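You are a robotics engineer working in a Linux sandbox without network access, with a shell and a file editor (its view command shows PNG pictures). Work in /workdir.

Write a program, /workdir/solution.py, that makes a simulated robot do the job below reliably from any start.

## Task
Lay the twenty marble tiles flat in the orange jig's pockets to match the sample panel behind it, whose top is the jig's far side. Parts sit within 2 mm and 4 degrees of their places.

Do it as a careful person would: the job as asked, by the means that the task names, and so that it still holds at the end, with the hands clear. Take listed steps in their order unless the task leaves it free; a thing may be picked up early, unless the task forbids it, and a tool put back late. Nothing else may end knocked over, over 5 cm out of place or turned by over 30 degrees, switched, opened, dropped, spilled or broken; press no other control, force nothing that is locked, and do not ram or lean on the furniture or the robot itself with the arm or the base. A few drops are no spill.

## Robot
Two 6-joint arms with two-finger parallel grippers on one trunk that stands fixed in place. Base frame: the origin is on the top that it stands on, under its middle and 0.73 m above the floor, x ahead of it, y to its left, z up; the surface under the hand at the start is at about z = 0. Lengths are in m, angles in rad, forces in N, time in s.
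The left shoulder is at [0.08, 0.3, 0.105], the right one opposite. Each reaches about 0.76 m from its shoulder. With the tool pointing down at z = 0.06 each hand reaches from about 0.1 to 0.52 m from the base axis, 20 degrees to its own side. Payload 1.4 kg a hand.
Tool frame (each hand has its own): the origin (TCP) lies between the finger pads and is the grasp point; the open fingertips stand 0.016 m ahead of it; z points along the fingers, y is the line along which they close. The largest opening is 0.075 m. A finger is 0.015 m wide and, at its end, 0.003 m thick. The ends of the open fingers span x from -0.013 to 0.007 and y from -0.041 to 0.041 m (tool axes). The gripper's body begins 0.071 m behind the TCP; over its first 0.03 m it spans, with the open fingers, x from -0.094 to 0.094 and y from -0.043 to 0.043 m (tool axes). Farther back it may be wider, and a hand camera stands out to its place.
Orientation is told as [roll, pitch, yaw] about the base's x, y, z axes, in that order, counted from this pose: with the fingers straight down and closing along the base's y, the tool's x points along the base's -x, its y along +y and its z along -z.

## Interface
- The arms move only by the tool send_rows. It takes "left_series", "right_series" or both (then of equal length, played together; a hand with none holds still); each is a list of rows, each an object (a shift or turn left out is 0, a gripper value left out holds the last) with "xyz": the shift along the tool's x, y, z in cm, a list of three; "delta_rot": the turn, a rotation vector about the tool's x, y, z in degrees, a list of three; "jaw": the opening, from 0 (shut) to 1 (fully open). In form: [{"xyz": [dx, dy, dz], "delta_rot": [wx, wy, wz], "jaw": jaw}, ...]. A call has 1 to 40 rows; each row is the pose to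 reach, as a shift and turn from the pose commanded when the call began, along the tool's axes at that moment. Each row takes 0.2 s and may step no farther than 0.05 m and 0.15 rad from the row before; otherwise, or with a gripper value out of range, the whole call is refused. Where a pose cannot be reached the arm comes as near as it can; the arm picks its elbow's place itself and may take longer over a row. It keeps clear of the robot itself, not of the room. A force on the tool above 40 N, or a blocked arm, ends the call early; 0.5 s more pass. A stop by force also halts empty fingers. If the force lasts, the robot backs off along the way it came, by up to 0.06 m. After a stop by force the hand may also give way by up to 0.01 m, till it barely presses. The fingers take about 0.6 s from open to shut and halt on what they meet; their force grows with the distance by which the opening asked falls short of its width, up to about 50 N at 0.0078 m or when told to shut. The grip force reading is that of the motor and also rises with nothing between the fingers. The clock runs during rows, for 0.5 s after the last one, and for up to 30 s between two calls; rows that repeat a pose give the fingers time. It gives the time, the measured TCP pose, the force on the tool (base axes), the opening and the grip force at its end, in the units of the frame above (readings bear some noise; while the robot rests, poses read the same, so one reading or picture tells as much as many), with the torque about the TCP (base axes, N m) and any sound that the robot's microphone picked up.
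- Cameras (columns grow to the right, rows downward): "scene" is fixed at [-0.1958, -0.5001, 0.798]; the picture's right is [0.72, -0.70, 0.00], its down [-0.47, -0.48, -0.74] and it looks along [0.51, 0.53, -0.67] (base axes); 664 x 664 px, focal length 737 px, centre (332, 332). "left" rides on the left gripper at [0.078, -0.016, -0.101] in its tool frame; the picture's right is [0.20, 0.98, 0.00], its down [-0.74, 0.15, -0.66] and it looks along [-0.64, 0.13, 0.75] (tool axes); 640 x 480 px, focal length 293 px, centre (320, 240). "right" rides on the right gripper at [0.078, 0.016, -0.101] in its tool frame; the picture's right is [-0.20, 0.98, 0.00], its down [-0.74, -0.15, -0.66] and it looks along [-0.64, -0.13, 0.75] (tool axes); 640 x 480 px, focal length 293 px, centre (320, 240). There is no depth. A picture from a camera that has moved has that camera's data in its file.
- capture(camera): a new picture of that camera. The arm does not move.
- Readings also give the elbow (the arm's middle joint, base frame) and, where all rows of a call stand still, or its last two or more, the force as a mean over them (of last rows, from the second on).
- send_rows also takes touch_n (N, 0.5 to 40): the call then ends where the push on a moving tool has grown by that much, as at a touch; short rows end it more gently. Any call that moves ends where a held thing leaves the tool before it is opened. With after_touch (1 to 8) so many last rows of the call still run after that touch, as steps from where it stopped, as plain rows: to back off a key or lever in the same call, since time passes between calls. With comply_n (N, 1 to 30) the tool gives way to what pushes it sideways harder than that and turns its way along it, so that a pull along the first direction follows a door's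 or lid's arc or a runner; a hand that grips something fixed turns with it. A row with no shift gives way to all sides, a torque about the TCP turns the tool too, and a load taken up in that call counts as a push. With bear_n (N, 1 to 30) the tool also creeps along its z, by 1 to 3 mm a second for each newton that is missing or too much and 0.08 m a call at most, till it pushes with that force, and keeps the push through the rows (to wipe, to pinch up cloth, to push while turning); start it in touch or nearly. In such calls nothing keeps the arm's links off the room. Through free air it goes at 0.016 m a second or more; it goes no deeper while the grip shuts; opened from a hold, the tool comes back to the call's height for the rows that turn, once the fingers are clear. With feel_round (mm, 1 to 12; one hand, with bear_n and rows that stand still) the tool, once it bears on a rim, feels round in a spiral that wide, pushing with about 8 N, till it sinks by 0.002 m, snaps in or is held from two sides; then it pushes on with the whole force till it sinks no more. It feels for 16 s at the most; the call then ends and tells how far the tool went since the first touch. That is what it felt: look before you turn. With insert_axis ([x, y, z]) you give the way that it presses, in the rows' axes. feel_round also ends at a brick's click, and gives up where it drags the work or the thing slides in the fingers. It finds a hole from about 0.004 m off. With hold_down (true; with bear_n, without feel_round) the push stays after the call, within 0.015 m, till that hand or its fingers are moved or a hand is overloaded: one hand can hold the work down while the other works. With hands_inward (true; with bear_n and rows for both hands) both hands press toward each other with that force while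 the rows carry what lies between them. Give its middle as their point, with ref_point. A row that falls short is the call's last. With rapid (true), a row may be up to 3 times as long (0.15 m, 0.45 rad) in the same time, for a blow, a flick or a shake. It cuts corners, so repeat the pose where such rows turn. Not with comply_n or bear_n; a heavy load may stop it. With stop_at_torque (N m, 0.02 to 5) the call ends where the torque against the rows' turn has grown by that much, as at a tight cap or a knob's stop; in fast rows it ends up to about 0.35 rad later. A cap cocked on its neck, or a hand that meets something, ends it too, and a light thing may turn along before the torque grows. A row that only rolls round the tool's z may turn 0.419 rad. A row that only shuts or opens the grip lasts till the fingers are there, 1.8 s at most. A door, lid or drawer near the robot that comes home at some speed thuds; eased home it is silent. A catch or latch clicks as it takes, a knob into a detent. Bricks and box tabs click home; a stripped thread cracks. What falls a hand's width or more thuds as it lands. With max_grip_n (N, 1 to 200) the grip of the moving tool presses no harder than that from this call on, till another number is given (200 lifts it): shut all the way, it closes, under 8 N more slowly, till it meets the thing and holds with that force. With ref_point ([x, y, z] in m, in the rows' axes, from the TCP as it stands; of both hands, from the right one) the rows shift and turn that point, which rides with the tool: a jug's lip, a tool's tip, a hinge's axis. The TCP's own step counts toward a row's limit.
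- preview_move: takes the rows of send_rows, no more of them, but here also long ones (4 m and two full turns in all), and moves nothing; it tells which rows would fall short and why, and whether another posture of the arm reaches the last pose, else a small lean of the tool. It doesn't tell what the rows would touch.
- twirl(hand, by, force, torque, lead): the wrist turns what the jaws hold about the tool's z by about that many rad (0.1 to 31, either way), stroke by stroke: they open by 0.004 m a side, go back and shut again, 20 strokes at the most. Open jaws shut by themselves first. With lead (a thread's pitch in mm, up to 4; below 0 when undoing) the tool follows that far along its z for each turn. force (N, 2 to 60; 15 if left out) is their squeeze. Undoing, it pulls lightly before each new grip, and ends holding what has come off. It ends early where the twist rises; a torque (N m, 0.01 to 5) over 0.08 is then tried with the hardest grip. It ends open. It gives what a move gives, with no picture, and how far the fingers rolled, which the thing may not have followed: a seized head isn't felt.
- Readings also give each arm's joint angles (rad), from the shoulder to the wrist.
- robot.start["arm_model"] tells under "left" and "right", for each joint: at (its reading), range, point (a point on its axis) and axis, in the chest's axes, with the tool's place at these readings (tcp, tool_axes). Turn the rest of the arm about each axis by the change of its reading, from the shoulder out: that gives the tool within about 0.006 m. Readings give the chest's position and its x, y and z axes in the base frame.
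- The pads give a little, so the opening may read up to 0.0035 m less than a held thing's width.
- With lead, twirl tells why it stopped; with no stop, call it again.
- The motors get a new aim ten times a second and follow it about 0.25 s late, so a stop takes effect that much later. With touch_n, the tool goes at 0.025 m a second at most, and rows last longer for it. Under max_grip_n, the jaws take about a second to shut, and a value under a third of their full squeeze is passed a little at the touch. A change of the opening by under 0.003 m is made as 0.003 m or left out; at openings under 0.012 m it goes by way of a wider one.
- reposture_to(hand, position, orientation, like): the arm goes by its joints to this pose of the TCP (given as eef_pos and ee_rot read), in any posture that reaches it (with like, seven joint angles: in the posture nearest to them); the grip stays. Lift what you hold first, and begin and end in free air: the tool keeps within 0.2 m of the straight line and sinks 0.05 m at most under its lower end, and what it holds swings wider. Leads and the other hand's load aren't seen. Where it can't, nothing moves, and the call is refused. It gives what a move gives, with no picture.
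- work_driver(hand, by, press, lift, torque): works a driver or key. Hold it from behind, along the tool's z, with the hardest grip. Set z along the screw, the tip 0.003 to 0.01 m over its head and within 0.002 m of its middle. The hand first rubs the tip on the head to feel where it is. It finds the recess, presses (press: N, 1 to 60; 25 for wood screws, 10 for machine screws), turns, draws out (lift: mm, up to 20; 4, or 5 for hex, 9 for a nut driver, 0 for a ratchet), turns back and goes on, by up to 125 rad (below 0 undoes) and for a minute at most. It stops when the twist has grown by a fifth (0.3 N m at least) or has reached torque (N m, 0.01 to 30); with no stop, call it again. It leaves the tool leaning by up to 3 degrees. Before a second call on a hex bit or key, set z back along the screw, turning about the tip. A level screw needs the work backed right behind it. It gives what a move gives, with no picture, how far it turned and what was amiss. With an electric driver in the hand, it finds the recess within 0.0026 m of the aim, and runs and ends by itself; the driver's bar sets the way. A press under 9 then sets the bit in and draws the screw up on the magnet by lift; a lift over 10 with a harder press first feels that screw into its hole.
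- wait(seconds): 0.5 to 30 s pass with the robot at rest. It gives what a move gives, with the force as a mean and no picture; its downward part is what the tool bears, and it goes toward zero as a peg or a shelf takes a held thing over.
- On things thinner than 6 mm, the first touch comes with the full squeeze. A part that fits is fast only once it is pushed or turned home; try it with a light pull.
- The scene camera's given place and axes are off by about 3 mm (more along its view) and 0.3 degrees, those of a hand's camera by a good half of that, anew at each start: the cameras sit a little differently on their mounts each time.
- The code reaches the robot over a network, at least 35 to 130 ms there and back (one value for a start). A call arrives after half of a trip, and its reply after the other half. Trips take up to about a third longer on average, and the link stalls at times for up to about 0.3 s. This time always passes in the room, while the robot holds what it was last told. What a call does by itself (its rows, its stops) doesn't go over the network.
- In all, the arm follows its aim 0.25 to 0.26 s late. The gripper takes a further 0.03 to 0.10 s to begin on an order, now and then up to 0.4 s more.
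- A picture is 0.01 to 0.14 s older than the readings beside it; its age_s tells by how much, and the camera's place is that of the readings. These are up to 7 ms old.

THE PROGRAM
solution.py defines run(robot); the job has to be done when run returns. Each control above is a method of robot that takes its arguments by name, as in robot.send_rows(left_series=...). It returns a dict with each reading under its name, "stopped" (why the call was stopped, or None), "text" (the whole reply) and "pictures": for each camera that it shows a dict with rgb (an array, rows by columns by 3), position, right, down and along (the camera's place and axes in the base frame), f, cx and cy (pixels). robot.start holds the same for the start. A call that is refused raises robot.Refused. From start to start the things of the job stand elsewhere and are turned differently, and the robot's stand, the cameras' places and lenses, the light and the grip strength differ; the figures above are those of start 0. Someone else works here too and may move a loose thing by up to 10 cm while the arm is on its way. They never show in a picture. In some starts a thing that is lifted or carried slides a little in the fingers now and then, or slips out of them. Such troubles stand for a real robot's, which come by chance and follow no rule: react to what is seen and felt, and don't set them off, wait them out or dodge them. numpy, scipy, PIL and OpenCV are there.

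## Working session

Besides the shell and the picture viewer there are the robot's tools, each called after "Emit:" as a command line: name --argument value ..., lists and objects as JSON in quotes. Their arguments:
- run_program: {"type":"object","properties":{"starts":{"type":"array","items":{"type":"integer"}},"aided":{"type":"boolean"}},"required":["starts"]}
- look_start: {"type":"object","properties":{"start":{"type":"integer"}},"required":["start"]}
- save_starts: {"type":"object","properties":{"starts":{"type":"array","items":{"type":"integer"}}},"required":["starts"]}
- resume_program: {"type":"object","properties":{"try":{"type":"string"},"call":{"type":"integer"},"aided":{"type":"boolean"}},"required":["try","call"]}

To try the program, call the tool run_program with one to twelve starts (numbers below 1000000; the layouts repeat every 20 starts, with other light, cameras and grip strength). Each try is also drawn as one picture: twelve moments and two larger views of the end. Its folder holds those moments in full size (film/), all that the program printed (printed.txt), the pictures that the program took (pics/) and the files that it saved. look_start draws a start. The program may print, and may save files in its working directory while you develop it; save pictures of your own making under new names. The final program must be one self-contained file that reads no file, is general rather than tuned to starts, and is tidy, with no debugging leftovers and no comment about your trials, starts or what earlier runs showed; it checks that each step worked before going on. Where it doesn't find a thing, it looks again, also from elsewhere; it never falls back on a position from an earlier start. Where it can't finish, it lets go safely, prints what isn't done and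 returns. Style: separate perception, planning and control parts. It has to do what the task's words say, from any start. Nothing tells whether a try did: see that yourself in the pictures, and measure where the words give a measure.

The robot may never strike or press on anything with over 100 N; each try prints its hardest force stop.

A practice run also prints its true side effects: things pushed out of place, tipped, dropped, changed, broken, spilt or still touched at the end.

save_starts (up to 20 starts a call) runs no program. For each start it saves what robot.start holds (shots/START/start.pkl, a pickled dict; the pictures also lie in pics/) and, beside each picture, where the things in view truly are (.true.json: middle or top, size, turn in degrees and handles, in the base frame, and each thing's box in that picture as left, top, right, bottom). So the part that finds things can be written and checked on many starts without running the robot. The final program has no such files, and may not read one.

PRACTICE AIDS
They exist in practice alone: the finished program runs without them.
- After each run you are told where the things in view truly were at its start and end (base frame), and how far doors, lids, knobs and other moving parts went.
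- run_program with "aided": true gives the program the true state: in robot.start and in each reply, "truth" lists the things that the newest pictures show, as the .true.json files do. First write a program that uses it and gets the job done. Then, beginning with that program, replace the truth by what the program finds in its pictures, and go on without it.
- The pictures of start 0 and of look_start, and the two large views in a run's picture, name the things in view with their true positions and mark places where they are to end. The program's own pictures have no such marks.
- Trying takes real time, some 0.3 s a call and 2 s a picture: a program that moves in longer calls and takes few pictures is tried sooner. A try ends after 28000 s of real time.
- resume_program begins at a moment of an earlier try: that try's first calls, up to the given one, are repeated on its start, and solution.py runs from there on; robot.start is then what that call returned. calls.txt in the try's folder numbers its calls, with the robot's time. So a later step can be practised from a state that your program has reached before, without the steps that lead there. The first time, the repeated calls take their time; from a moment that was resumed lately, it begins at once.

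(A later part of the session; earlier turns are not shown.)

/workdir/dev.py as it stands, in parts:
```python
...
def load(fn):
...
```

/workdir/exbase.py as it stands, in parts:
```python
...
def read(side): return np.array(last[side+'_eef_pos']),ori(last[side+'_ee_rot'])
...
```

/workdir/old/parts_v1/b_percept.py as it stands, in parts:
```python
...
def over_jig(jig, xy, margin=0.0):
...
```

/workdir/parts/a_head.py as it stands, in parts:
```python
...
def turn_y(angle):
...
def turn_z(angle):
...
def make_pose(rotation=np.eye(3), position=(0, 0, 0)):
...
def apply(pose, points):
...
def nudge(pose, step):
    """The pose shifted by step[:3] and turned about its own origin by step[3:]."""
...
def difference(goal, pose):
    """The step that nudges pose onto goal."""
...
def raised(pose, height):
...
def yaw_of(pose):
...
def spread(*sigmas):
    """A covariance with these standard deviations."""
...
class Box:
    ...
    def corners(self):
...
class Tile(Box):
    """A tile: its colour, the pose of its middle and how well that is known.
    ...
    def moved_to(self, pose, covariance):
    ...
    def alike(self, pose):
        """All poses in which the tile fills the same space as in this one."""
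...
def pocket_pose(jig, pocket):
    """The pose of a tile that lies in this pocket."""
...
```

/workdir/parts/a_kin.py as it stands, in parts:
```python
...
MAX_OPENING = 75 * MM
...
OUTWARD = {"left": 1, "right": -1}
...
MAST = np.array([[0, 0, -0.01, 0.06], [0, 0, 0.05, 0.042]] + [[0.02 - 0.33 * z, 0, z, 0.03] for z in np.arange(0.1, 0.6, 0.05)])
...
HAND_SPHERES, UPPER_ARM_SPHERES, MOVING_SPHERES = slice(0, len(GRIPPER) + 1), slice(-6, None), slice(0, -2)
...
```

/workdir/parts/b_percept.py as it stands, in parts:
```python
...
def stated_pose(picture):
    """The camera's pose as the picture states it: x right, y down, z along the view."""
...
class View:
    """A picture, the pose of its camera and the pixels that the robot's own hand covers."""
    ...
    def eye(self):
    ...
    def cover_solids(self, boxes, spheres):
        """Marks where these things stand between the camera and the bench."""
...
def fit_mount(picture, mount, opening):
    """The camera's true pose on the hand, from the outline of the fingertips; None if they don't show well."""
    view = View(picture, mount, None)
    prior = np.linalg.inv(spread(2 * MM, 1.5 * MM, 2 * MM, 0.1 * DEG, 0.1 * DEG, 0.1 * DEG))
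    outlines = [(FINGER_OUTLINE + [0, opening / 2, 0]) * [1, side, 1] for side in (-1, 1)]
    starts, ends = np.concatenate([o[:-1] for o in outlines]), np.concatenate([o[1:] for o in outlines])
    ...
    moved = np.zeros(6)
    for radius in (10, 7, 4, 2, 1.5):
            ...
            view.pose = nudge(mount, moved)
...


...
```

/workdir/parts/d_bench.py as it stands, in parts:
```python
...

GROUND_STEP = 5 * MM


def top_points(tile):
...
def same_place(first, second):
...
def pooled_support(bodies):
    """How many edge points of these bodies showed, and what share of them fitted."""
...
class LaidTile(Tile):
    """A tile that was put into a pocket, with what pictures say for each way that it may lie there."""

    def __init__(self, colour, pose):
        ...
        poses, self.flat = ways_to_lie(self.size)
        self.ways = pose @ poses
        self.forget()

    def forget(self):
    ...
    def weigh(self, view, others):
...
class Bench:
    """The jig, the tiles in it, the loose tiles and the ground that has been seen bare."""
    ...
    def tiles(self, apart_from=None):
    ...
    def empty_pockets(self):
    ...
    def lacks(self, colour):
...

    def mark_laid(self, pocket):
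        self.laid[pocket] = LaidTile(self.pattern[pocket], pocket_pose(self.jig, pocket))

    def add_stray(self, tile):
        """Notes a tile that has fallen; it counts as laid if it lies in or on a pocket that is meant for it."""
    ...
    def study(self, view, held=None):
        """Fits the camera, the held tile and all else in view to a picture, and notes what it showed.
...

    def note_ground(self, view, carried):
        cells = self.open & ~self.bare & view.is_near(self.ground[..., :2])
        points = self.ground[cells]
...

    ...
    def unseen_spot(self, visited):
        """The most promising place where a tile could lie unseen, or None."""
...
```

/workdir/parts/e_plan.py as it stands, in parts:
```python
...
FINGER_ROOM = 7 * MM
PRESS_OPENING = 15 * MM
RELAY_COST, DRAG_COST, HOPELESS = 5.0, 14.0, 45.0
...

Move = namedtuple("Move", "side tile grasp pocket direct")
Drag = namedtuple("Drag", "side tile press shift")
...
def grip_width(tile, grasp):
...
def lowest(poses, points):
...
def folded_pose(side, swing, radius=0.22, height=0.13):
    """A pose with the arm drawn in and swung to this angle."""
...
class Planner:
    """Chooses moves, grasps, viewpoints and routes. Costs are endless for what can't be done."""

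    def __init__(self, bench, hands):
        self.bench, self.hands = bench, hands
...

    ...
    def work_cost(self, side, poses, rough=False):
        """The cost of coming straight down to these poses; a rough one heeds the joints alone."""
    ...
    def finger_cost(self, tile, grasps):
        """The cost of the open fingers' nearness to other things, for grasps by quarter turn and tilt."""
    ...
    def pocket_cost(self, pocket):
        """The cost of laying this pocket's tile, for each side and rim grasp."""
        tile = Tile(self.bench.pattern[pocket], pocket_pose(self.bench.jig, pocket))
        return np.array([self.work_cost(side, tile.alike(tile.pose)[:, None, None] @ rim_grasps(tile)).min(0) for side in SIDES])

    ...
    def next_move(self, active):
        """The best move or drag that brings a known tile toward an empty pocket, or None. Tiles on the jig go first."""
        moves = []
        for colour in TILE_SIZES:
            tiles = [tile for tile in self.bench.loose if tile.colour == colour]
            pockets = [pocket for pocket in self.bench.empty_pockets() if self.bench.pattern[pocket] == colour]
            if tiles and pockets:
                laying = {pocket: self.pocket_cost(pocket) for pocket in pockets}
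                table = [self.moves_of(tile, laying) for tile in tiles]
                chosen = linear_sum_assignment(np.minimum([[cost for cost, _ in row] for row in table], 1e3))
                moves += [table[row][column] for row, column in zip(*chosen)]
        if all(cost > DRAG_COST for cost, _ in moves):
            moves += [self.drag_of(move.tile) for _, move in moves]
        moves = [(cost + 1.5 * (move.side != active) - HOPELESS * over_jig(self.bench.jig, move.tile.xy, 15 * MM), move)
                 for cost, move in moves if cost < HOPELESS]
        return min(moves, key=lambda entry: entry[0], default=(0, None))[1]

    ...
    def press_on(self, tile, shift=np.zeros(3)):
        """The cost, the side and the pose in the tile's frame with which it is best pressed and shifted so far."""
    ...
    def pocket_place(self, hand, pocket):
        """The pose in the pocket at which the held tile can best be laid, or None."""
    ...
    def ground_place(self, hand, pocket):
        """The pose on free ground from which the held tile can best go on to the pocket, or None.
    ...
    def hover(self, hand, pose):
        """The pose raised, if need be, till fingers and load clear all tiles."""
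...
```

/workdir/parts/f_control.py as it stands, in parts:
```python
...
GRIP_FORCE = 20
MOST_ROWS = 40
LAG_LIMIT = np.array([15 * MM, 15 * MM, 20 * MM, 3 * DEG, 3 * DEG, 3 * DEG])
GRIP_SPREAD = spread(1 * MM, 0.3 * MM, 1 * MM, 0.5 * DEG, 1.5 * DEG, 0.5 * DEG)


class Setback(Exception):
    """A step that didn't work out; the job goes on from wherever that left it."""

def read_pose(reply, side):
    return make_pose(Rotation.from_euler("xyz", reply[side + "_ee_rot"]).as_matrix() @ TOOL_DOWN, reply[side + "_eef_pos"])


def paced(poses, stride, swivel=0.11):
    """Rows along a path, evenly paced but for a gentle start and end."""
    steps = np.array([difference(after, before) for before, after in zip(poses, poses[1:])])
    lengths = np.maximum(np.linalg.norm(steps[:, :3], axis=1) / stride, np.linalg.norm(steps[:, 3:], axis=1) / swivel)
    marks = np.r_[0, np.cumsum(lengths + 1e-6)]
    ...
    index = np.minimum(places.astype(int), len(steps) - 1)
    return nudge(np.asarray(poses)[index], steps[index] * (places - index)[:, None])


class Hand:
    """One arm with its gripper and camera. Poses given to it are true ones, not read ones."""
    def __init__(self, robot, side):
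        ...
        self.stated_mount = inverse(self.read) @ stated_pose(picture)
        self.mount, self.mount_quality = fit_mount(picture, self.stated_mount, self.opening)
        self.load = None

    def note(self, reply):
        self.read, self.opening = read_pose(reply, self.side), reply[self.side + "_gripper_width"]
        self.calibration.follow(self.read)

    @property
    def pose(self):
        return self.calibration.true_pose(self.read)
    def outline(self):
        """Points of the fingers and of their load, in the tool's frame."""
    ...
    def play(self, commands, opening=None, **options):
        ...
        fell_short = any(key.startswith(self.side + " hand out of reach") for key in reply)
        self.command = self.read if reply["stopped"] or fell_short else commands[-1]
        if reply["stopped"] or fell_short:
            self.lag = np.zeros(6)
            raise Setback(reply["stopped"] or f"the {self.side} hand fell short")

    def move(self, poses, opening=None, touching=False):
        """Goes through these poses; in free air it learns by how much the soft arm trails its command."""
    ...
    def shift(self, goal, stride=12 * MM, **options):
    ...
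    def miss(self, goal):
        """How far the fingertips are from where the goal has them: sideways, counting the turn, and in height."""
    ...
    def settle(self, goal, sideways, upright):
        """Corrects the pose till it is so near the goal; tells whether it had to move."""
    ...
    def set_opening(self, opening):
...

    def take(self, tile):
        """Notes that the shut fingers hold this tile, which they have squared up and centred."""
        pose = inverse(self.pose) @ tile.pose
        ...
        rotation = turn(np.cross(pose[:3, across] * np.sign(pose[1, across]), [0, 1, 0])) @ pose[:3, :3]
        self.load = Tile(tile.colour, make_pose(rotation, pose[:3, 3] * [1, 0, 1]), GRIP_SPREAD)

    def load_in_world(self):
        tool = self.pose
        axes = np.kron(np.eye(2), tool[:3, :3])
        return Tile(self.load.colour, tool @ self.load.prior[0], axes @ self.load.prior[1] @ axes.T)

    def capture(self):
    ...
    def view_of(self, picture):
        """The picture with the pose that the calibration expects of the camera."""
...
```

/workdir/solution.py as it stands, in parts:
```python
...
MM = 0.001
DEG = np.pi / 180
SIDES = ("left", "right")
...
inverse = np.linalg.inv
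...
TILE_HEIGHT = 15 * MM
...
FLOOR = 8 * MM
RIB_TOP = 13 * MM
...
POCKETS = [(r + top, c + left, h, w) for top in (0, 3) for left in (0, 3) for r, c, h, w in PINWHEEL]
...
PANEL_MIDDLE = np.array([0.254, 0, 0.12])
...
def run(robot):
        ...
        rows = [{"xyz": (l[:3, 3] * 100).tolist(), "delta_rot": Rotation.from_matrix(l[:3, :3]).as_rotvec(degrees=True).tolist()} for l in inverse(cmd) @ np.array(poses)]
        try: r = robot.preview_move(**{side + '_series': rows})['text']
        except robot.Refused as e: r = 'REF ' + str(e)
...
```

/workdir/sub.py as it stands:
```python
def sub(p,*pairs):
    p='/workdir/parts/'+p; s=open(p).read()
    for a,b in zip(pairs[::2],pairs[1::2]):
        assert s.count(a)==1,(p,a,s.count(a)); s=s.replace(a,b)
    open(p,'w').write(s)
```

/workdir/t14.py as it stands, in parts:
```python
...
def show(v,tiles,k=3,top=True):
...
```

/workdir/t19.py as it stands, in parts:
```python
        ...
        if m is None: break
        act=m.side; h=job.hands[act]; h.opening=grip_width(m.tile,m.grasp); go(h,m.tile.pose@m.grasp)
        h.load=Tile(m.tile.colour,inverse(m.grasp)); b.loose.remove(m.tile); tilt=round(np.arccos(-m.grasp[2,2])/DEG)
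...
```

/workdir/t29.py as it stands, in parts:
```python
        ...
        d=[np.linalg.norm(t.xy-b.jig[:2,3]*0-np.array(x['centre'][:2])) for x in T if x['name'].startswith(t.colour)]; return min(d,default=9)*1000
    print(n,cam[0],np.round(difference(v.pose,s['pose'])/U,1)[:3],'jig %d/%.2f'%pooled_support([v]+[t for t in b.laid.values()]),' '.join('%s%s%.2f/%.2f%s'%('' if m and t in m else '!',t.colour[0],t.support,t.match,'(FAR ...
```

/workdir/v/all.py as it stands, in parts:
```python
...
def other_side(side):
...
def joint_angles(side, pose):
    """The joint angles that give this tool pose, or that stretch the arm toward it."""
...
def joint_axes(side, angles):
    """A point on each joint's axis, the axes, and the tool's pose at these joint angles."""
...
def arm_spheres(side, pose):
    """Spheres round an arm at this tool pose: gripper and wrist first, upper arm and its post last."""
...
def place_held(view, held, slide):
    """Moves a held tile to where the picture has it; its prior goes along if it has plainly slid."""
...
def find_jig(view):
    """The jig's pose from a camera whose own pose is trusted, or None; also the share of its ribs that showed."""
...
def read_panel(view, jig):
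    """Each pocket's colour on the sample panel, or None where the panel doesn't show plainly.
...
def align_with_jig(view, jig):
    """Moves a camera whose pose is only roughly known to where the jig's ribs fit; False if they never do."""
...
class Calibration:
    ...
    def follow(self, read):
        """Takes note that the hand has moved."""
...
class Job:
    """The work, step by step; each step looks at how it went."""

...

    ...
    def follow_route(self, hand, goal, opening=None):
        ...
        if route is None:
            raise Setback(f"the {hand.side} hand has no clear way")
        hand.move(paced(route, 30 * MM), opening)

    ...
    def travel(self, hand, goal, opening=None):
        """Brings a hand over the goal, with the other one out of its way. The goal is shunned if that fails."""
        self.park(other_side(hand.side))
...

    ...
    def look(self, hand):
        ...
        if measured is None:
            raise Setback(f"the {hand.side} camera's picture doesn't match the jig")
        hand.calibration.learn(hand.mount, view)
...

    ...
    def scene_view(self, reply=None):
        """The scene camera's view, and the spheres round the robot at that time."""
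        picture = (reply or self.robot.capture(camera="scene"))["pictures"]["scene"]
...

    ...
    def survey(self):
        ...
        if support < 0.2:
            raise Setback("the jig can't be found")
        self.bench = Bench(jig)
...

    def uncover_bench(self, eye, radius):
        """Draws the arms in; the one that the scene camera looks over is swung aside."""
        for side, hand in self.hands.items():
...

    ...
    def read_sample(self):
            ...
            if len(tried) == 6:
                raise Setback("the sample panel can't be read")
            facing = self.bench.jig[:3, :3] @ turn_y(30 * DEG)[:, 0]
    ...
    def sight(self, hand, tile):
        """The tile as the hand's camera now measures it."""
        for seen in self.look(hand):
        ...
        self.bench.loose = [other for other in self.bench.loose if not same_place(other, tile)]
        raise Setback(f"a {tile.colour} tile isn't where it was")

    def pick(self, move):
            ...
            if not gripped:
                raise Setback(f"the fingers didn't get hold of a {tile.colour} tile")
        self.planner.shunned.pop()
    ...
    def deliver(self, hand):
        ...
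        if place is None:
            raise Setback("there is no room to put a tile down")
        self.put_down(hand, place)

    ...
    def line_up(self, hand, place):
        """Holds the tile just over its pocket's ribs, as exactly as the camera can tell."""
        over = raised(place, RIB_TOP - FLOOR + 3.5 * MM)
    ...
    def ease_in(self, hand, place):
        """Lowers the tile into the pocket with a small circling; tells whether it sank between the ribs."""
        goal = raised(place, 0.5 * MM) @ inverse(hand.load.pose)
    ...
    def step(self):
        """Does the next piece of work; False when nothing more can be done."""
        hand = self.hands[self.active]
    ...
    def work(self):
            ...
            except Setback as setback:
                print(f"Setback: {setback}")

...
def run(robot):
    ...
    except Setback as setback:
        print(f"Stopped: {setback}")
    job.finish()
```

```bash
cd /workdir && python3 - <<'E'
import sys; sys.path.insert(0,'/workdir')
from sub import sub
sub('e_plan.py','''        moves = []
        for pocket, costs in laying.items():
            direct = by_rim + costs
            relay = by_deep + RELAY_COST + np.minimum(costs.min((1, 2), keepdims=True), 1) + costs.min()
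            if over_jig(self.bench.jig, tile.xy, 15 * MM):
                relay = relay if relay.min() < HOPELESS else by_rim + RELAY_COST
            cost = direct if direct.min() < relay.min() else relay
            side, quarter, tilt = np.unravel_index(cost.argmin(), cost.shape)
            grasp = (deep if cost.shape == by_deep.shape else rim)[quarter, tilt]
            way = np.linalg.norm(tile.xy - pocket_pose(self.bench.jig, pocket)[:2, 3])
            moves.append((cost.min() + 3 * way ** 2, Move(SIDES[side], tile, grasp, pocket, cost is direct)))
        return moves
''','''        moves = []
        for pocket, costs in laying.items():
            relay = RELAY_COST + np.minimum(costs.min((1, 2), keepdims=True), 1) + costs.min()
            cost, grasps = min((by_rim + costs, rim), (by_deep + relay, deep), (by_rim + relay + 2, rim), key=lambda way: way[0].min())
            side, quarter, tilt = np.unravel_index(cost.argmin(), cost.shape)
            length = np.inf if self.bench.is_covered(pocket, tile) else np.linalg.norm(tile.xy - self.bench.proper_tile(pocket).xy)
            moves.append((cost.min() + 3 * length ** 2, Move(SIDES[side], tile, grasps[quarter, tilt], pocket, grasps is rim)))
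        return moves
''','"side tile grasp pocket direct"','"side tile grasp pocket by_rim"',
'''        tile = Tile(self.bench.pattern[pocket], pocket_pose(self.bench.jig, pocket))
        return np.array(''','''        tile = self.bench.proper_tile(pocket)
        return np.array(''')
sub('d_bench.py','''    def mark_laid(self, pocket):
''','''    def proper_tile(self, pocket):
        return Tile(self.pattern[pocket], pocket_pose(self.jig, pocket))

    def is_covered(self, pocket, apart_from=None):
        """Whether a stray tile lies in the way of this pocket."""
        points = top_points(self.proper_tile(pocket))
        return any(tile.distance(points).min() < 12 * MM for tile in self.loose if tile is not apart_from)

    def mark_laid(self, pocket):
''','''        self.ways = pose @ poses
        self.forget()
''','''        self.ways, self.rubs = pose @ poses, 0
        self.forget()
''','''    def note_ground(self, view, carried):
''','''    def weigh_laid(self, view, held):
        """Adds what a close picture says of the laid tiles that are still in doubt."""
        for tile in self.laid.values():
            if tile.seating < 2 * PLAIN_SEATING and np.linalg.norm(tile.pose[:3, 3] - view.eye) < 0.3:
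                tile.weigh(view, self.tiles(tile) + ([held] if held else []))

    def note_ground(self, view, carried):
''','''GROUND_STEP = 5 * MM
''','''GROUND_STEP = 5 * MM
PLAIN_SEATING = 2.5
''')
sub('f_control.py','''GRIP_SPREAD = spread(1 * MM, 0.3 * MM, 1 * MM, 0.5 * DEG, 1.5 * DEG, 0.5 * DEG)
''','''# How a tile lies between the fingers, in the tool's axes: as it was gripped, and after it has slid.
GRIP_SPREAD = spread(1 * MM, 0.5 * MM, 1 * MM, 0.5 * DEG, 1.5 * DEG, 0.6 * DEG)
SLIDE_SPREAD = spread(3 * MM, 0.5 * MM, 2.5 * MM, 0.5 * DEG, 5 * DEG, 0.6 * DEG)
''','''def read_pose(reply, side):
''','''class Slip(Setback):
    """A tile has left the fingers about here."""

    def __init__(self, tile):
        super().__init__(f"a {tile.colour} tile slipped out of the fingers")
        self.tile = tile


def read_pose(reply, side):
''','''    steps = np.array([difference(after, before) for before, after in zip(poses, poses[1:])])
''','''    poses = np.array(poses)
    steps = difference(poses[1:], poses[:-1])
''','nudge(np.asarray(poses)[index]','nudge(poses[index]',
'''        self.calibration.follow(self.read)

    @property
    def pose(self):''','''        self.squeezes = reply[self.side + "_gripper_force"] > 4
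        self.calibration.follow(self.read)

    @property
    def pose(self):''','''        self.command = self.read if reply["stopped"] or fell_short else commands[-1]
        if reply["stopped"] or fell_short:
            self.lag = np.zeros(6)
            raise Setback(reply["stopped"] or f"the {self.side} hand fell short")
''','''        self.command, self.lag = (self.read, np.zeros(6)) if reply["stopped"] or fell_short else (commands[-1], self.lag)
        if self.load and not self.grips(grip_width(self.load, inverse(self.load.pose))):
            fallen, self.load = self.load_in_world(), None
            raise Slip(fallen)
        if reply["stopped"] or fell_short:
            raise Setback(reply["stopped"] or f"the {self.side} hand fell short")
''','''    def take(self, tile):
''','''    def grips(self, width):
        return self.squeezes and abs(self.opening - width) < 4.5 * MM

    def release(self, room):
        self.load = None
        self.set_opening(self.opening + room)

    def take(self, tile):
''','''        self.load = Tile(tile.colour, make_pose(rotation, pose[:3, 3] * [1, 0, 1]), GRIP_SPREAD)

    def load_in_world(self):
        tool = self.pose
        axes = np.kron(np.eye(2), tool[:3, :3])
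        return Tile(self.load.colour, tool @ self.load.prior[0], axes @ self.load.prior[1] @ axes.T)
''','''        self.load = tile.moved_to(make_pose(rotation, pose[:3, 3] * [1, 0, 1]), GRIP_SPREAD)
        self.load.match = tile.match

    def in_base_axes(self, covariance):
        axes = np.kron(np.eye(2), self.pose[:3, :3])
        return axes @ covariance @ axes.T

    def load_in_world(self):
        return self.load.moved_to(self.pose @ self.load.prior[0], self.in_base_axes(GRIP_SPREAD))

    def learn(self, view, held):
        """Takes over where a fitted picture has the camera and the held tile."""
        self.calibration.learn(self.mount, view)
        if held:
            self.load.match = held.match
            if held.match > POOR_MATCH:
                self.load.pose = self.mount @ inverse(view.pose) @ held.pose
                self.load.prior = self.mount @ inverse(view.prior[0]) @ held.prior[0], GRIP_SPREAD
''','''MOST_ROWS = 40
''','''MOST_ROWS = 40
POOR_MATCH = 0.22
''')
E
cat > parts/g_job.py <<'E'


MOST_STEPS, MOST_SETBACKS, MOST_RUBS = 220, 45, 3
PRESS_DEPTH = 6 * MM


class Job:
    """The work, step by step; each step looks at how it went."""

    def __init__(self, robot):
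        self.robot = robot
        self.hands = {side: Hand(robot, side) for side in SIDES}
        self.bench = self.planner = self.pocket = self.aim = None
        self.active, self.parked, self.setbacks = "left", set(), 0
        self.fallen, self.mislaid = [], []

    def note_setback(self, setback):
        """A fallen tile is to be looked for; any other failure counts against the pose that the hand was making for."""
        print(f"Setback: {setback}")
        self.setbacks += 1
        if isinstance(setback, Slip):
            self.fallen.append(setback.tile)
        elif self.aim:
            self.planner.shunned.append(self.aim)
        self.aim = None

    # ---- Moving

    def rise(self, hand):
        if hand.squeezes and not hand.load:
            hand.release(10 * MM)
        goal = self.planner.hover(hand, hand.pose)
        if goal[2, 3] - hand.pose[2, 3] > 6 * MM:
            hand.shift(goal, 8 * MM)

    def follow_route(self, hand, goal, opening=None):
        self.rise(hand)
        route = self.planner.route(hand, goal)
        if route is None:
            raise Setback(f"the {hand.side} hand has no clear way")
        hand.move(paced(route, 30 * MM), None if hand.load else opening)

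    def park(self, *sides):
        for side in sides:
            if side not in self.parked:
                self.follow_route(self.hands[side], self.planner.parking[side], MAX_OPENING)
                self.parked.add(side)

    def park_both(self):
        self.park(self.active, other_side(self.active))

    def travel(self, hand, goal, opening=MAX_OPENING):
        """Brings a hand over the goal, with the other one out of its way."""
        self.aim = hand.side, goal
        self.park(other_side(hand.side))
        self.active = hand.side
        self.parked.discard(hand.side)
        self.follow_route(hand, self.planner.hover(hand, goal), opening)

    # ---- Looking

    def robot_spheres(self, looking=None):
        arms = [arm_spheres(side, hand.pose)[HAND_SPHERES.stop if side == looking else 0:] for side, hand in self.hands.items()]
        return np.concatenate([MAST] + arms)

    def look(self, hand):
        """Takes in a picture from the hand's camera; returns its view and the loose tiles that it measured."""
        view = hand.view_of(hand.capture())
        view.cover_solids(self.bench.fixtures, self.robot_spheres(hand.side))
        held = hand.load_in_world() if hand.load else None
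        if held:
            place_held(view, held, hand.in_base_axes(SLIDE_SPREAD))
        measured = self.bench.study(view, held)
        if measured is None:
            raise Setback(f"the {hand.side} camera's picture doesn't match the jig")
        hand.learn(view, held)
        self.bench.weigh_laid(view, held)
        return view, measured

    def tour(self, action, target, distance, count, sides=SIDES, direction=(0, 0, -1)):
        """Brings a camera to one viewpoint of the target after another, and yields what action(hand) gives there."""
        eyes = []
        for _ in range(count):
            viewpoint = self.planner.viewpoint(sides, target, distance, direction, eyes)
            if viewpoint is None:
                return
            hand, pose = self.hands[viewpoint[0]], viewpoint[1]
            eyes.append(apply(pose, hand.mount[:3, 3]))
            try:
                self.travel(hand, pose)
                yield action(hand)
            except Setback as setback:
                self.note_setback(setback)

    def scene_view(self, reply=None):
        """The scene camera's view, and the spheres round the robot at that time."""
        picture = (reply or self.robot.capture(camera="scene"))["pictures"]["scene"]
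        return View(picture, stated_pose(picture), spread(*[1e-6] * 6)), self.robot_spheres()

    def study_scene(self, view, spheres):
        if self.bench.pattern is None:
            self.bench.pattern = read_panel(view, self.bench.jig)[0]
        view.cover_solids(self.bench.fixtures, spheres)
        self.bench.study(view)

    # ---- Getting to know the bench

    def survey(self):
        scenes = [self.scene_view(self.robot.start)]
        jig, support = find_jig(scenes[0][0])
        for radius in (0.22, 0.34):
            if support < 0.7:
                self.uncover_bench(scenes[0][0].eye, radius)
                scenes.append(self.scene_view())
                jig, support = max((jig, support), find_jig(scenes[-1][0]), key=lambda found: found[1])
        if support < 0.2:
            raise Setback("the jig can't be found")
        self.bench = Bench(jig)
        self.planner = Planner(self.bench, self.hands)
        self.park_both()
        for scene in scenes + [self.scene_view()]:
            self.study_scene(*scene)
        for side in SIDES[::-1]:
            for distance in (0.26, 0.2):
                if not any(self.tour(self.calibrate, jig[:3, 3], distance, 5, [side])):
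                    raise Setback(f"the {side} camera can't make out the jig")
        facing = jig[:3, :3] @ turn_y(30 * DEG)[:, 0]
        if self.bench.pattern is None and not any(self.tour(self.read_sample, apply(jig, PANEL_MIDDLE), 0.32, 6, SIDES, facing)):
            raise Setback("the sample panel can't be read")

    def uncover_bench(self, eye, radius):
        """Draws the arms in; the one that the scene camera looks over is swung aside."""
        for side, hand in self.hands.items():
            start = joint_angles(side, hand.pose)
            drawn_in = joint_angles(side, folded_pose(side, start[0], radius))
            aside = np.r_[OUTWARD[side] * 70 * DEG if OUTWARD[side] * eye[1] > 0.3 else start[0], drawn_in[1:]]
            hand.move(paced(joint_axes(side, np.r_[np.linspace(start, drawn_in, 20), np.linspace(drawn_in, aside, 20)])[2], 30 * MM))

    def calibrate(self, hand):
        """Learns where the hand truly is from a view of the empty jig; False if the jig doesn't show."""
        picture = hand.capture()
        hand.check_mount(picture)
        view = hand.view_of(picture)
        if not align_with_jig(view, self.bench.jig):
            return False
        hand.learn(view, None)
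        return True

    def read_sample(self, hand):
        self.bench.pattern = read_panel(hand.view_of(hand.capture()), self.bench.jig)[0]
        return self.bench.pattern is not None

    # ---- Finding tiles

    def looks_round(self):
        """Looks for loose tiles, ever more thoroughly, and yields after each look."""
        for afresh in (False, True):
            self.park_both()
            self.bench.bare &= not afresh
            self.study_scene(*self.scene_view())
            yield
            visited = []
            while (spot := self.bench.unseen_spot(visited)) is not None:
                visited.append(spot)
                yield any(self.tour(self.look, spot, 0.22, 2))
            while self.mislaid:
                tile = self.mislaid.pop()
                yield self.bench.lacks(tile.colour) and self.hunt(tile, 0.13)

    def hunt(self, lost, reach):
        """Looks from up to three sides for a tile that was last known near here, however it lies; tells if it was found."""
        known, views, spot = self.bench.tiles(), [], np.r_[lost.xy, TILE_HEIGHT]
        for view, measured in self.tour(self.look, spot, 0.15 + reach, 3):
            if any(tile.colour == lost.colour and np.linalg.norm(tile.xy - lost.xy) < reach
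                   and not any(same_place(tile, other) for other in known) for tile in measured):
                return True
            views.append(view)
            stray = find_stray(views, lost.colour, spot, reach, self.bench.jig, self.bench.tiles()) if len(views) > 1 else None
            if stray and stray.match > 0.35:
                self.bench.add_stray(stray)
                return True
        return False

    def recover(self, hand):
        """Lifts the hand well clear of a tile that has fallen, and finds that tile."""
        lost = self.fallen.pop()
        self.mislaid.append(lost)
        hand.shift(raised(hand.pose, max(0.09 - lowest(hand.pose, hand.outline()), 5 * MM)), 8 * MM)
        if self.hunt(lost, 0.075):
            self.mislaid.remove(lost)

    def sight(self, hand, tile):
        """The tile as the hand's camera now measures it."""
        for seen in self.look(hand)[1]:
            if seen.colour == tile.colour and same_place(seen, tile):
                seen.pose = max(seen.alike(seen.pose), key=lambda pose: pose[:3, 0] @ tile.pose[:3, 0])
                return seen
        self.bench.loose = [other for other in self.bench.loose if not same_place(other, tile)]
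        self.mislaid.append(tile)
        raise Setback(f"a {tile.colour} tile isn't where it was")

    # ---- Moving a tile

    def pick(self, move):
        hand, width = self.hands[move.side], grip_width(move.tile, move.grasp)
        self.travel(hand, move.tile.pose @ move.grasp, width + 2 * FINGER_ROOM)
        tile = self.sight(hand, move.tile)
        goal = tile.pose @ move.grasp
        if not np.isfinite(self.planner.finger_cost(tile, move.grasp[None, None]) + self.planner.work_cost(hand.side, goal[None])):
            raise Setback(f"there is no room to take a {tile.colour} tile this way")
        hand.settle(raised(goal, 18 * MM), 2.5 * MM, 8 * MM)
        for tries in range(3):
            hand.settle(goal, 2 * MM, 1.5 * MM)
            tile = self.sight(hand, tile)
            goal = tile.pose @ move.grasp
            hand.settle(goal, 1.5 * MM, 0.7 * MM)
            hand.set_opening(0)
            gripped = hand.grips(width)
            if gripped and (tries == 2 or hand.miss(goal)[1] < (1.1 if move.by_rim else 3) * MM):
                break
            hand.set_opening(width + 2 * FINGER_ROOM)
            if not gripped:
                raise Setback(f"the fingers didn't get hold of a {tile.colour} tile")
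        hand.take(tile)
        self.bench.loose.remove(tile)
        self.pocket = move.pocket
        self.rise(hand)

    def deliver(self, hand):
        """Lays the held tile, or else puts it down where it can be taken better."""
        place = self.planner.pocket_place(hand, self.pocket) if hand.load.match > POOR_MATCH else None
        if place is None:
            self.put_down(hand)
        else:
            self.lay(hand, place)

    def put_down(self, hand):
        place = self.planner.ground_place(hand, self.pocket)
        if place is None:
            self.study_scene(*self.scene_view())
            raise Setback("there is no room to put a tile down")
        self.travel(hand, place @ inverse(hand.load.pose))
        self.look(hand)
        tile = hand.load.moved_to(place, None)
        if any(other.distance(tile.corners()).min() < 8 * MM or same_place(other, tile) for other in self.bench.loose):
            raise Setback("a place on the bench is no longer free")
        hand.settle(raised(place, 4 * MM) @ inverse(hand.load.pose), 3 * MM, 2 * MM)
        hand.shift(raised(place, -0.5 * MM) @ inverse(hand.load.pose), 3 * MM, touching=True)
        tile.pose[:2, 3] = (hand.pose @ hand.load.pose)[:2, 3]
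        (self.bench.loose if place[2, 2] > 0.9 else self.fallen).append(tile)
        hand.release(10 * MM)
        self.rise(hand)

    def load_miss(self, hand, goal):
        """How far sideways a new picture has the held tile from this pose."""
        self.look(hand)
        if hand.load.match <= POOR_MATCH:
            raise Setback("the held tile can't be made out")
        return hand.miss(goal @ inverse(hand.load.pose))[0]

    def line_up(self, hand, place):
        """Holds the tile just over its pocket's ribs, as exactly as the camera can tell."""
        over = raised(place, RIB_TOP - FLOOR + 3.5 * MM)
        for _ in range(3):
            hand.settle(over @ inverse(hand.load.pose), 0.7 * MM, 1.7 * MM)
            if self.load_miss(hand, over) < 0.9 * MM:
                return

    def ease_in(self, hand, place):
        """Lowers the tile into the pocket with a small circling; tells whether it sank between the ribs."""
        goal = raised(place, -1 * MM) @ inverse(hand.load.pose)
        circle = make_pose(position=turn_z(np.linspace(0, 2 * np.pi, 9))[:, :, 0] * 1.6 * MM) @ goal
        hand.move([*paced([hand.pose, goal], 3 * MM), goal, *circle, goal], touching=True)
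        return (hand.pose @ hand.load.pose)[2, 3] - place[2, 3] < 4.2 * MM

    def lay(self, hand, place):
        self.travel(hand, place @ inverse(hand.load.pose))
        self.load_miss(hand, place)
        hand.settle(raised(place, TILE_HEIGHT + 6 * MM) @ inverse(hand.load.pose), 1.3 * MM, 4 * MM)
        for tries in range(3):
            self.line_up(hand, place)
            if self.ease_in(hand, place):
                break
        self.bench.mark_laid(self.pocket)
        hand.release(3.8 * MM)
        self.leave_tile(hand)

    def leave_tile(self, hand):
        hand.shift(raised(hand.pose, 12 * MM), 5 * MM)
        hand.shift(raised(hand.pose, 16 * MM), opening=MAX_OPENING)
        self.look(hand)

    # ---- Sliding a tile under the fingertips

    def press_along(self, hand, press, steps):
        """Presses the fingertips on a tile's top, and takes them through these nudges."""
        hand.shift(raised(press, 12 * MM), opening=PRESS_OPENING)
        hand.settle(raised(press, 5 * MM), 2 * MM, 2 * MM)
        pressed = raised(press, -PRESS_DEPTH)
        hand.move([*paced([hand.pose, pressed], 3 * MM), pressed, *nudge(pressed, steps)], touching=True)

    def drag(self, drag):
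        hand = self.hands[drag.side]
        self.travel(hand, drag.tile.pose @ drag.press)
        tile = self.sight(hand, drag.tile)
        self.press_along(hand, tile.pose @ drag.press, np.linspace(0, np.r_[drag.shift, 0, 0, 0], 13))
        tile.pose = make_pose(position=drag.shift) @ tile.pose
        self.leave_tile(hand)

    def rub_home(self, tile):
        """Rubs a tile that hangs on a rib toward its place, and round there, so that it drops in."""
        cost, side, press = self.planner.press_on(tile)
        tile.rubs += 1
        if not np.isfinite(cost):
            raise Setback(f"a {tile.colour} tile in the jig is out of reach")
        hand = self.hands[side]
        self.travel(hand, tile.pose @ press)
        self.look(hand)
        way, angles = difference(tile.pose, tile.likeliest) * [1, 1, 0, 0, 0, 1], np.linspace(0, 4 * np.pi, 21)
        steps = np.c_[turn_z(np.arctan2(way[1], way[0]) + angles)[:, :, 0] * 4 * MM, np.outer(np.sin(1.5 * angles), [0, 0, 4 * DEG])]
        self.press_along(hand, nudge(tile.pose, -way) @ press, np.r_[way + steps, [way]])
        tile.forget()
        self.leave_tile(hand)

    # ---- Checking the laid tiles

    def make_sure(self, tile):
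        """Looks at a laid tile from other sides till it is plain how it lies."""
        views = self.tour(self.look, tile.pose[:3, 3], 0.18, 3)
        while abs(tile.seating) < PLAIN_SEATING and not tile.is_missing and next(views, None):
            pass

    def inspect(self):
        """Judges all laid tiles afresh."""
        for tile in self.bench.laid.values():
            tile.forget()
        list(self.tour(self.look, self.bench.jig[:3, 3], 0.21, 3))
        for tile in self.bench.laid.values():
            self.make_sure(tile)

    def faults(self):
        return [pocket for pocket, tile in self.bench.laid.items()
                if tile.is_missing or tile.seating < (0 if tile.rubs < MOST_RUBS else -PLAIN_SEATING)]

    def mend(self, pocket):
        tile = self.bench.laid[pocket]
        self.make_sure(tile)
        if pocket not in self.faults():
            return
        if tile.is_missing:
            self.fallen.append(self.bench.laid.pop(pocket))
        elif tile.rubs < MOST_RUBS:
            self.rub_home(tile)
        else:
            self.bench.loose.append(self.bench.laid.pop(pocket).moved_to(tile.likeliest, None))

    # ---- The whole job

    def step(self):
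        """Does the next piece of work; False when nothing more can be done."""
        hand = self.hands[self.active]
        if hand.load:
            self.deliver(hand)
        elif self.fallen:
            self.recover(hand)
        elif self.faults():
            self.mend(self.faults()[0])
        elif not self.bench.empty_pockets():
            self.inspect()
            return bool(self.faults())
        elif (move := self.planner.next_move(self.active)) is None:
            return any(self.planner.next_move(self.active) or self.faults() for _ in self.looks_round())
        elif isinstance(move, Drag):
            self.drag(move)
        else:
            self.pick(move)
        return True

    def work(self):
        self.survey()
        for _ in range(MOST_STEPS):
            try:
                if self.setbacks > MOST_SETBACKS or not self.step():
                    return
            except Setback as setback:
                self.note_setback(setback)

    def finish(self):
        """Puts down what is still held and takes both hands out of the way."""
        for _ in range(4 if self.planner else 0):
            try:
                if self.hands[self.active].load:
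                    self.put_down(self.hands[self.active])
                return self.park_both()
            except Setback as setback:
                self.note_setback(setback)

    def undone(self):
        if self.bench is None or self.bench.pattern is None:
            return ["no tile is laid"]
        return [f"no {self.bench.pattern[pocket]} tile lies flat in the pocket at row {pocket[0] + 1}, column {pocket[1] + 1}"
                for pocket in self.bench.empty_pockets() + self.faults()]


def run(robot):
    job = Job(robot)
    try:
        job.work()
    except Setback as setback:
        print(f"Stopped: {setback}")
    job.finish()
    print("\n".join(f"Not done: {what}" for what in job.undone()) or "All twenty tiles lie in their pockets.")
E
python3 - <<'E'
import sys; sys.path.insert(0,'/workdir')
from sub import sub
sub('f_control.py','''        self.mount, self.mount_quality = fit_mount(picture, self.stated_mount, self.opening)
        self.load = None
''','''        self.mount, self.mount_quality, self.load = self.stated_mount, 0.0, None
        self.check_mount(picture)

    def check_mount(self, picture):
        """Takes the camera's place on the hand from this picture if the fingers show better in it than before."""
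        mount, quality = fit_mount(picture, self.mount, self.opening)
        if quality > self.mount_quality:
            self.mount, self.mount_quality = mount, quality
''','''        self.calibration.learn(self.mount, view)
        if held:''','''        self.calibration.learn(self.mount, view)
        self.mount_quality = np.inf
        if held:''')
sub('b_percept.py','''"""The camera's true pose on the hand, from the outline of the fingertips; None if they don't show well."""''','''"""The camera's true pose on the hand, from the outline of the fingertips, and the share of it that fitted."""''')
E
cat > parts/z_dev.py <<'E'


# ---- development only
import pickle, time as _time, traceback
class Recorder:
    def __init__(self, robot):
        self._r = robot; self.start = robot.start; self.Refused = robot.Refused; self.log = []; self.n = 0; self.truth = None; self.t = 0
    def __getattr__(self, name):
        f = getattr(self._r, name)
        def call(**kw):
            self.n += 1
            try: r = f(**kw)
            except self.Refused as e:
                self.log.append((name, kw, ('refused', str(e)))); raise
            k = dict(r); k.pop('text', None) if name != 'preview_move' and not r.get('stopped') else 0
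            if 'truth' in r: self.truth = r['truth']
            if 'time' in r: self.t = r['time']
            if r.get('pictures'): k['pictures'] = {c: {a: b for a, b in p.items() if a != 'rgb'} for c, p in r['pictures'].items()}
            self.log.append((name, kw, k)); return r
        return call
np.set_printoptions(precision=2, suppress=True, linewidth=200)
_D = dict(states={}, rec=None, lays=0, picks=0)
def _say(*a): print(f"[{_D['rec'].n} {_D['rec'].t:.0f}s]", *a, flush=True)
def _u(step): return np.round(np.r_[step[:3] / MM, step[3:] / DEG], 1).tolist()
def _pk(t): return (t.colour, t.pose.copy(), t.prior, t.support, t.seen, t.size)
def _wrap(cls, name, before=None, after=None):
    f = getattr(cls, name)
    def g(self, *a, **k):
        c = before(self, *a, **k) if before else None
        r = f(self, *a, **k)
        if after: after(self, c, r, *a, **k)
        return r
    setattr(cls, name, g)
def _study_before(b, view, held=None, *a, **k):
    H = _D['job'].hands[_D['job'].active]
    _D['states'][_D['rec'].n] = dict(prior=view.prior, jig=b.jig, loose=[_pk(t) for t in b.loose], laid={p: _pk(t) for p, t in b.laid.items()},
        held=_pk(H.load_in_world()) if held else None, hands={s: dict(mount=h.mount, opening=h.opening, pose=h.pose) for s, h in _D['job'].hands.items()}, pattern=b.pattern)
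def _study_after(b, c, r, view, held=None, *a, **k):
    s = _D['states'][_D['rec'].n]; s['pose'] = view.pose
    _say('   look inn', _u(difference(view.pose, view.prior[0])), 'jig %d/%.2f' % pooled_support([view] + list(b.laid.values())),
         'meas', None if r is None else len(r), 'loose', len(b.loose),
         (f'held {held.support:.2f}/{held.match:.2f} ' + str(_u(difference(view.prior[0] @ inverse(view.pose) @ held.pose, s['held'][1])))
          + (' SLID' if not np.allclose(held.prior[0], s['held'][1]) else '')) if held else '')
_wrap(Bench, 'study', _study_before, _study_after)
def _doubts(b): return ' '.join('%d:%+.1f%s' % (POCKETS.index(p), t.seating, 'M' if t.is_missing else '') for p, t in b.laid.items() if t.seating < PLAIN_SEATING or t.is_missing)
_wrap(Bench, 'weigh_laid', None, lambda b, c, r, *a: _doubts(b) and _say('     doubt', _doubts(b)))
def _tile(t): return '%s %s %s yaw %d tilt %d' % (t.colour, np.round(np.array(t.size) / MM).astype(int).tolist(), t.pose[:3, 3].round(3).tolist(), round(yaw_of(t.pose) / DEG), round(np.arccos(min(t.pose[2, 2], 1)) / DEG))
_wrap(Job, 'pick', lambda j, m: _say('PICK', m.side, _tile(m.tile), 'w', round(grip_width(m.tile, m.grasp) / MM),
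      'tilt', round(np.arccos(-m.grasp[2, 2]) / DEG), 'rim', m.by_rim, 'pocket', POCKETS.index(m.pocket)))
_wrap(Job, 'lay', lambda j, h, *a: _say('LAY', POCKETS.index(j.pocket)), lambda j, c, r, h, *a: _say('  laid', len(j.bench.laid), 'seating %.1f' % j.bench.laid[j.pocket].seating, _u(difference(j.bench.laid[j.pocket].likeliest, j.bench.laid[j.pocket].pose))))
_wrap(Job, 'put_down', None, lambda j, c, r, h: _say('PUT', _tile((j.fallen or j.bench.loose)[-1])))
_wrap(Job, 'drag', lambda j, d: _say('DRAG', d.side, _tile(d.tile), d.shift, 'tilt', round(np.arccos(-d.press[2, 2]) / DEG)))
_wrap(Job, 'rub_home', lambda j, t: _say('RUB', _tile(t), '%.1f' % t.seating, _u(difference(t.likeliest, t.pose))), lambda j, c, r, t: _say('  rubbed %.1f' % t.seating, _u(difference(t.likeliest, t.pose))))
_wrap(Job, 'hunt', lambda j, t, r: _say('HUNT', _tile(t), r), lambda j, c, r, *a: _say('  hunted', r))
_wrap(Job, 'inspect', lambda j: _say('INSPECT'), lambda j, c, r: _say('  inspected', ' '.join('%.0f' % j.bench.laid[p].seating for p in POCKETS)))
_wrap(Job, 'ease_in', lambda j, h, p: _say('  ease from', _u(difference(h.pose @ h.load.pose, p))), lambda j, c, r, h, p: _say('  eased', r, _u(difference(h.pose @ h.load.pose, p))))
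_wrap(Job, 'looks_round', lambda j: _say('SEARCH', [_tile(t) for t in j.bench.loose]))
_wrap(Job, 'survey', None, lambda j, c, r: _say('SURVEYED', j.bench.jig[:2, 3].round(4), round(yaw_of(j.bench.jig) / DEG, 2), ''.join(c[0] for c in j.bench.pattern.values()), len(j.bench.loose)))
_wrap(Job, '__init__', lambda j, r: _D.update(job=j))
_wrap(Hand, 'check_mount', None, lambda h, c, r, p: h.mount_quality < 9 and _say('   mount', h.side, round(h.mount_quality, 2), _u(difference(h.mount, h.stated_mount))))
_wrap(Calibration, 'learn', lambda c, m, v: _say('   align inn', _u(difference(v.pose, v.prior[0])), v.seen, round(v.support, 2)) if _D['rec'].n not in _D['states'] else 0)
_wrap(Setback, '__init__', lambda s, *a: _say('SETBACK', *a))
_find_stray = find_stray
def find_stray(views, *a):
    t0 = _time.process_time(); t = _find_stray(views, *a); _say('   stray', len(views), t and (_tile(t), round(t.match, 2)), 'cpu %.1f' % (_time.process_time() - t0)); return t
_run = run
def run(robot):
    rec = _D['rec'] = Recorder(robot); t0 = _time.process_time()
    try: _run(rec)
    except Exception: traceback.print_exc(); print(traceback.format_exc())
    finally:
        _say('END cpu', round(_time.process_time() - t0))
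        pickle.dump(dict(start=rec.start, log=rec.log, states=_D['states']), open('log.pkl', 'wb'))
E
python3 - <<'E'
import re
s=open('/workdir/t19.py').read()
s=s.replace("        act=m.side;","        if isinstance(m,Drag):\n            out.append(f'<drag {m.side[0]} {round(np.arccos(-m.press[2,2])/DEG)} {m.shift}>'); m.tile.pose=make_pose(position=m.shift)@m.tile.pose; continue\n        act=m.side;")
open('/workdir/t19.py','w').write(s)
E
(timeout 560 python3 t19.py 6 0 1 2 3 4 5 7 8 9 > v/t19a.txt 2>&1 &) ; timeout 560 python3 t19.py 19 10 11 12 13 14 15 16 17 18 > v/t19b.txt 2>&1; sleep 15; cat v/t19a.txt v/t19b.txt | cut -c1-330
```

```text
6 scene 13 1.6 known 18 laid 18 l l l l l l l l l5 r r r r10 r5 r5 l10! [R30!] r5 <drag l 40 [-0.05  0.03  0.  ]> [L30] l [60, 60, 60, 60, 60] left [] park [30, -70] 13
0 scene 15 2.1 known 19 laid 19 l l l l l l l l5 l5 l5 l10 r r r r r10 r5 l15 l15! [60, 60, 60] left [] park [30, -70] 8
1 scene 16 2.1 known 19 laid 19 l l l l l5 l l l5 r r r r r r r r5 r10 l15 r20 [60, 60] left [] park [0, -70] 8
2 scene 17 1.9 known 18 laid 18 l l l l l l l l l l l5 l10 l10 l15 r5 r10 r5 [L35] l [60, 60, 60] left [] park [50, -70] 12
3 scene 14 1.7 known 18 laid 18 l l l l l l l l l l5 l l5 r r r r5 r10 r10 [60] left [] park [30, -70] 8
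4 scene 18 2.2 known 19 laid 19 l l l l l l l l l l l5 l l5 l15 r5 r15 r20 l15 [L30!] l [60, 60, 60] left [] park [50, -70] 10
5 scene 18 1.9 known 20 laid 20 l l l l l l5 l5 l10 l10 r r r r r r r r5 r5 r10 r20 [60, 60, 60] left [] park [0, -70] 8
7 scene 17 2.0 known 20 laid 20 l l l l l l l l l l l l l r r r r r r5! [L35!] l [60, 60, 60, 60] left [] park [40, -70] 12
8 scene 14 1.8 known 18 laid 18 l l l l l l5 l5 l l5 r r r r r5 r5 r5 r20 l20 [60, 60] left [] park [10, -70] 7
9 scene 15 1.9 known 19 laid 19 l l l l l l l l5 l5 r r r r r r r5 r5 l10 l15 [60, 60] left [] park [10, -70] 8
19 scene 17 2.5 known 19 laid 19 l l l l l l l l l5 l l5 l l5 r5 r5 r10 r15 l20 [L40!] l [60, 60] left [] park [50, -70] 12
10 scene 19 2.3 known 20 laid 20 l l l l l l l l l l l l l5 l l10 l5 l10 l20 l20! [L30] l [60, 60] left [] park [70, -70] 13
11 scene 20 2.2 known 20 laid 20 l l l l l l l l l l l l l l l5 l5 l l10 l15 r10 [60, 60, 60, 60] left [] park [70, -70] 9
12 scene 19 2.2 known 19 laid 19 l l l l l l l l l5 l l l l10 l10 r r5 r10 r10 l20! [60, 60, 60] left [] park [50, -70] 9
13 scene 14 1.8 known 19 laid 19 l l l l l l l l l5 r r r r r r5 r5 r10 r10! l15 [60] left [] park [20, -70] 8
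14 scene 14 1.6 known 18 laid 18 l l l l l l l5 r r r r r r r15 r15 l10 l20 r20 [60, 60, 60] left [] park [0, -70] 7
15 scene 17 2.2 known 19 laid 19 l l l l l l l l l5 l10 l10 r r r r r5 r r5 r [60, 60] left [] park [30, -70] 8
16 scene 13 1.6 known 18 laid 18 l l l l l l l l l5 l l r r r r r5 r10 [L35!] l [60] left [] park [30, -70] 10
17 scene 17 2.9 known 19 laid 19 l l l l l l l5 l5 l10 r r r r r5 r r r20 l5 r20! [60, 60, 60] left [] park [10, -70] 8
18 scene 18 2.1 known 20 laid 20 l l l l l l l l l l l l5 l10 r r r r r5 r10 r15 [60] left [] park [30, -70] 9
```

```bash
cd /workdir && cat > parts/zz_stress.py <<'E'
_OFF = {2: (0, 3, 0), 3: (3, 0, 0), 4: (0, 0, 7), 7: (2.5, 2.5, 0), 9: (0, -3, 0), 12: (-3, 0, 0), 14: (0, 2.5, 4), 17: (0, -2.5, 0), 19: (2.5, 0, 0), 22: (0, 2.5, 0)}
_DROP = {5: (0, 0, 0), 10: (12, 9, 20), 15: (-20, 14, 40), 20: (6, -5, 10)}
_ease, _miss, _lay = Job.ease_in, Job.load_miss, Job.lay
def _lay2(j, h, p):
    _D['lays'] += 1; _D['first'] = True; return _lay(j, h, p)
def _ease2(j, h, p):
    if _D['lays'] not in _OFF: return _ease(j, h, p)
    x, y, a = _OFF[_D['lays']]; _say('  FORCED OFFSET', x, y, a)
    q = p @ make_pose(turn_z(a * DEG), (x * MM, y * MM, 0))
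    h.settle(raised(q, 8 * MM) @ inverse(h.load.pose), 0.7 * MM, 1.5 * MM); return True
def _miss2(j, h, p):
    if _D['lays'] in _DROP and _D.pop('first', 0):
        x, y, a = _DROP[_D['lays']]; _say('  FORCED DROP', x, y, a)
        h.shift(nudge(h.pose, np.array([x * MM, y * MM, 0, 0, 0, a * DEG]))); h.set_opening(h.opening + 12 * MM)
    return _miss(j, h, p)
Job.lay, Job.ease_in, Job.load_miss = _lay2, _ease2, _miss2
E
cat parts/[a-z]_*.py parts/zz_stress.py > solution.py && python3 -c "
import ast;ast.parse(open('solution.py').read())" && python3 -m pyflakes solution.py 2>/dev/null | head
```

```text
(no output)
```

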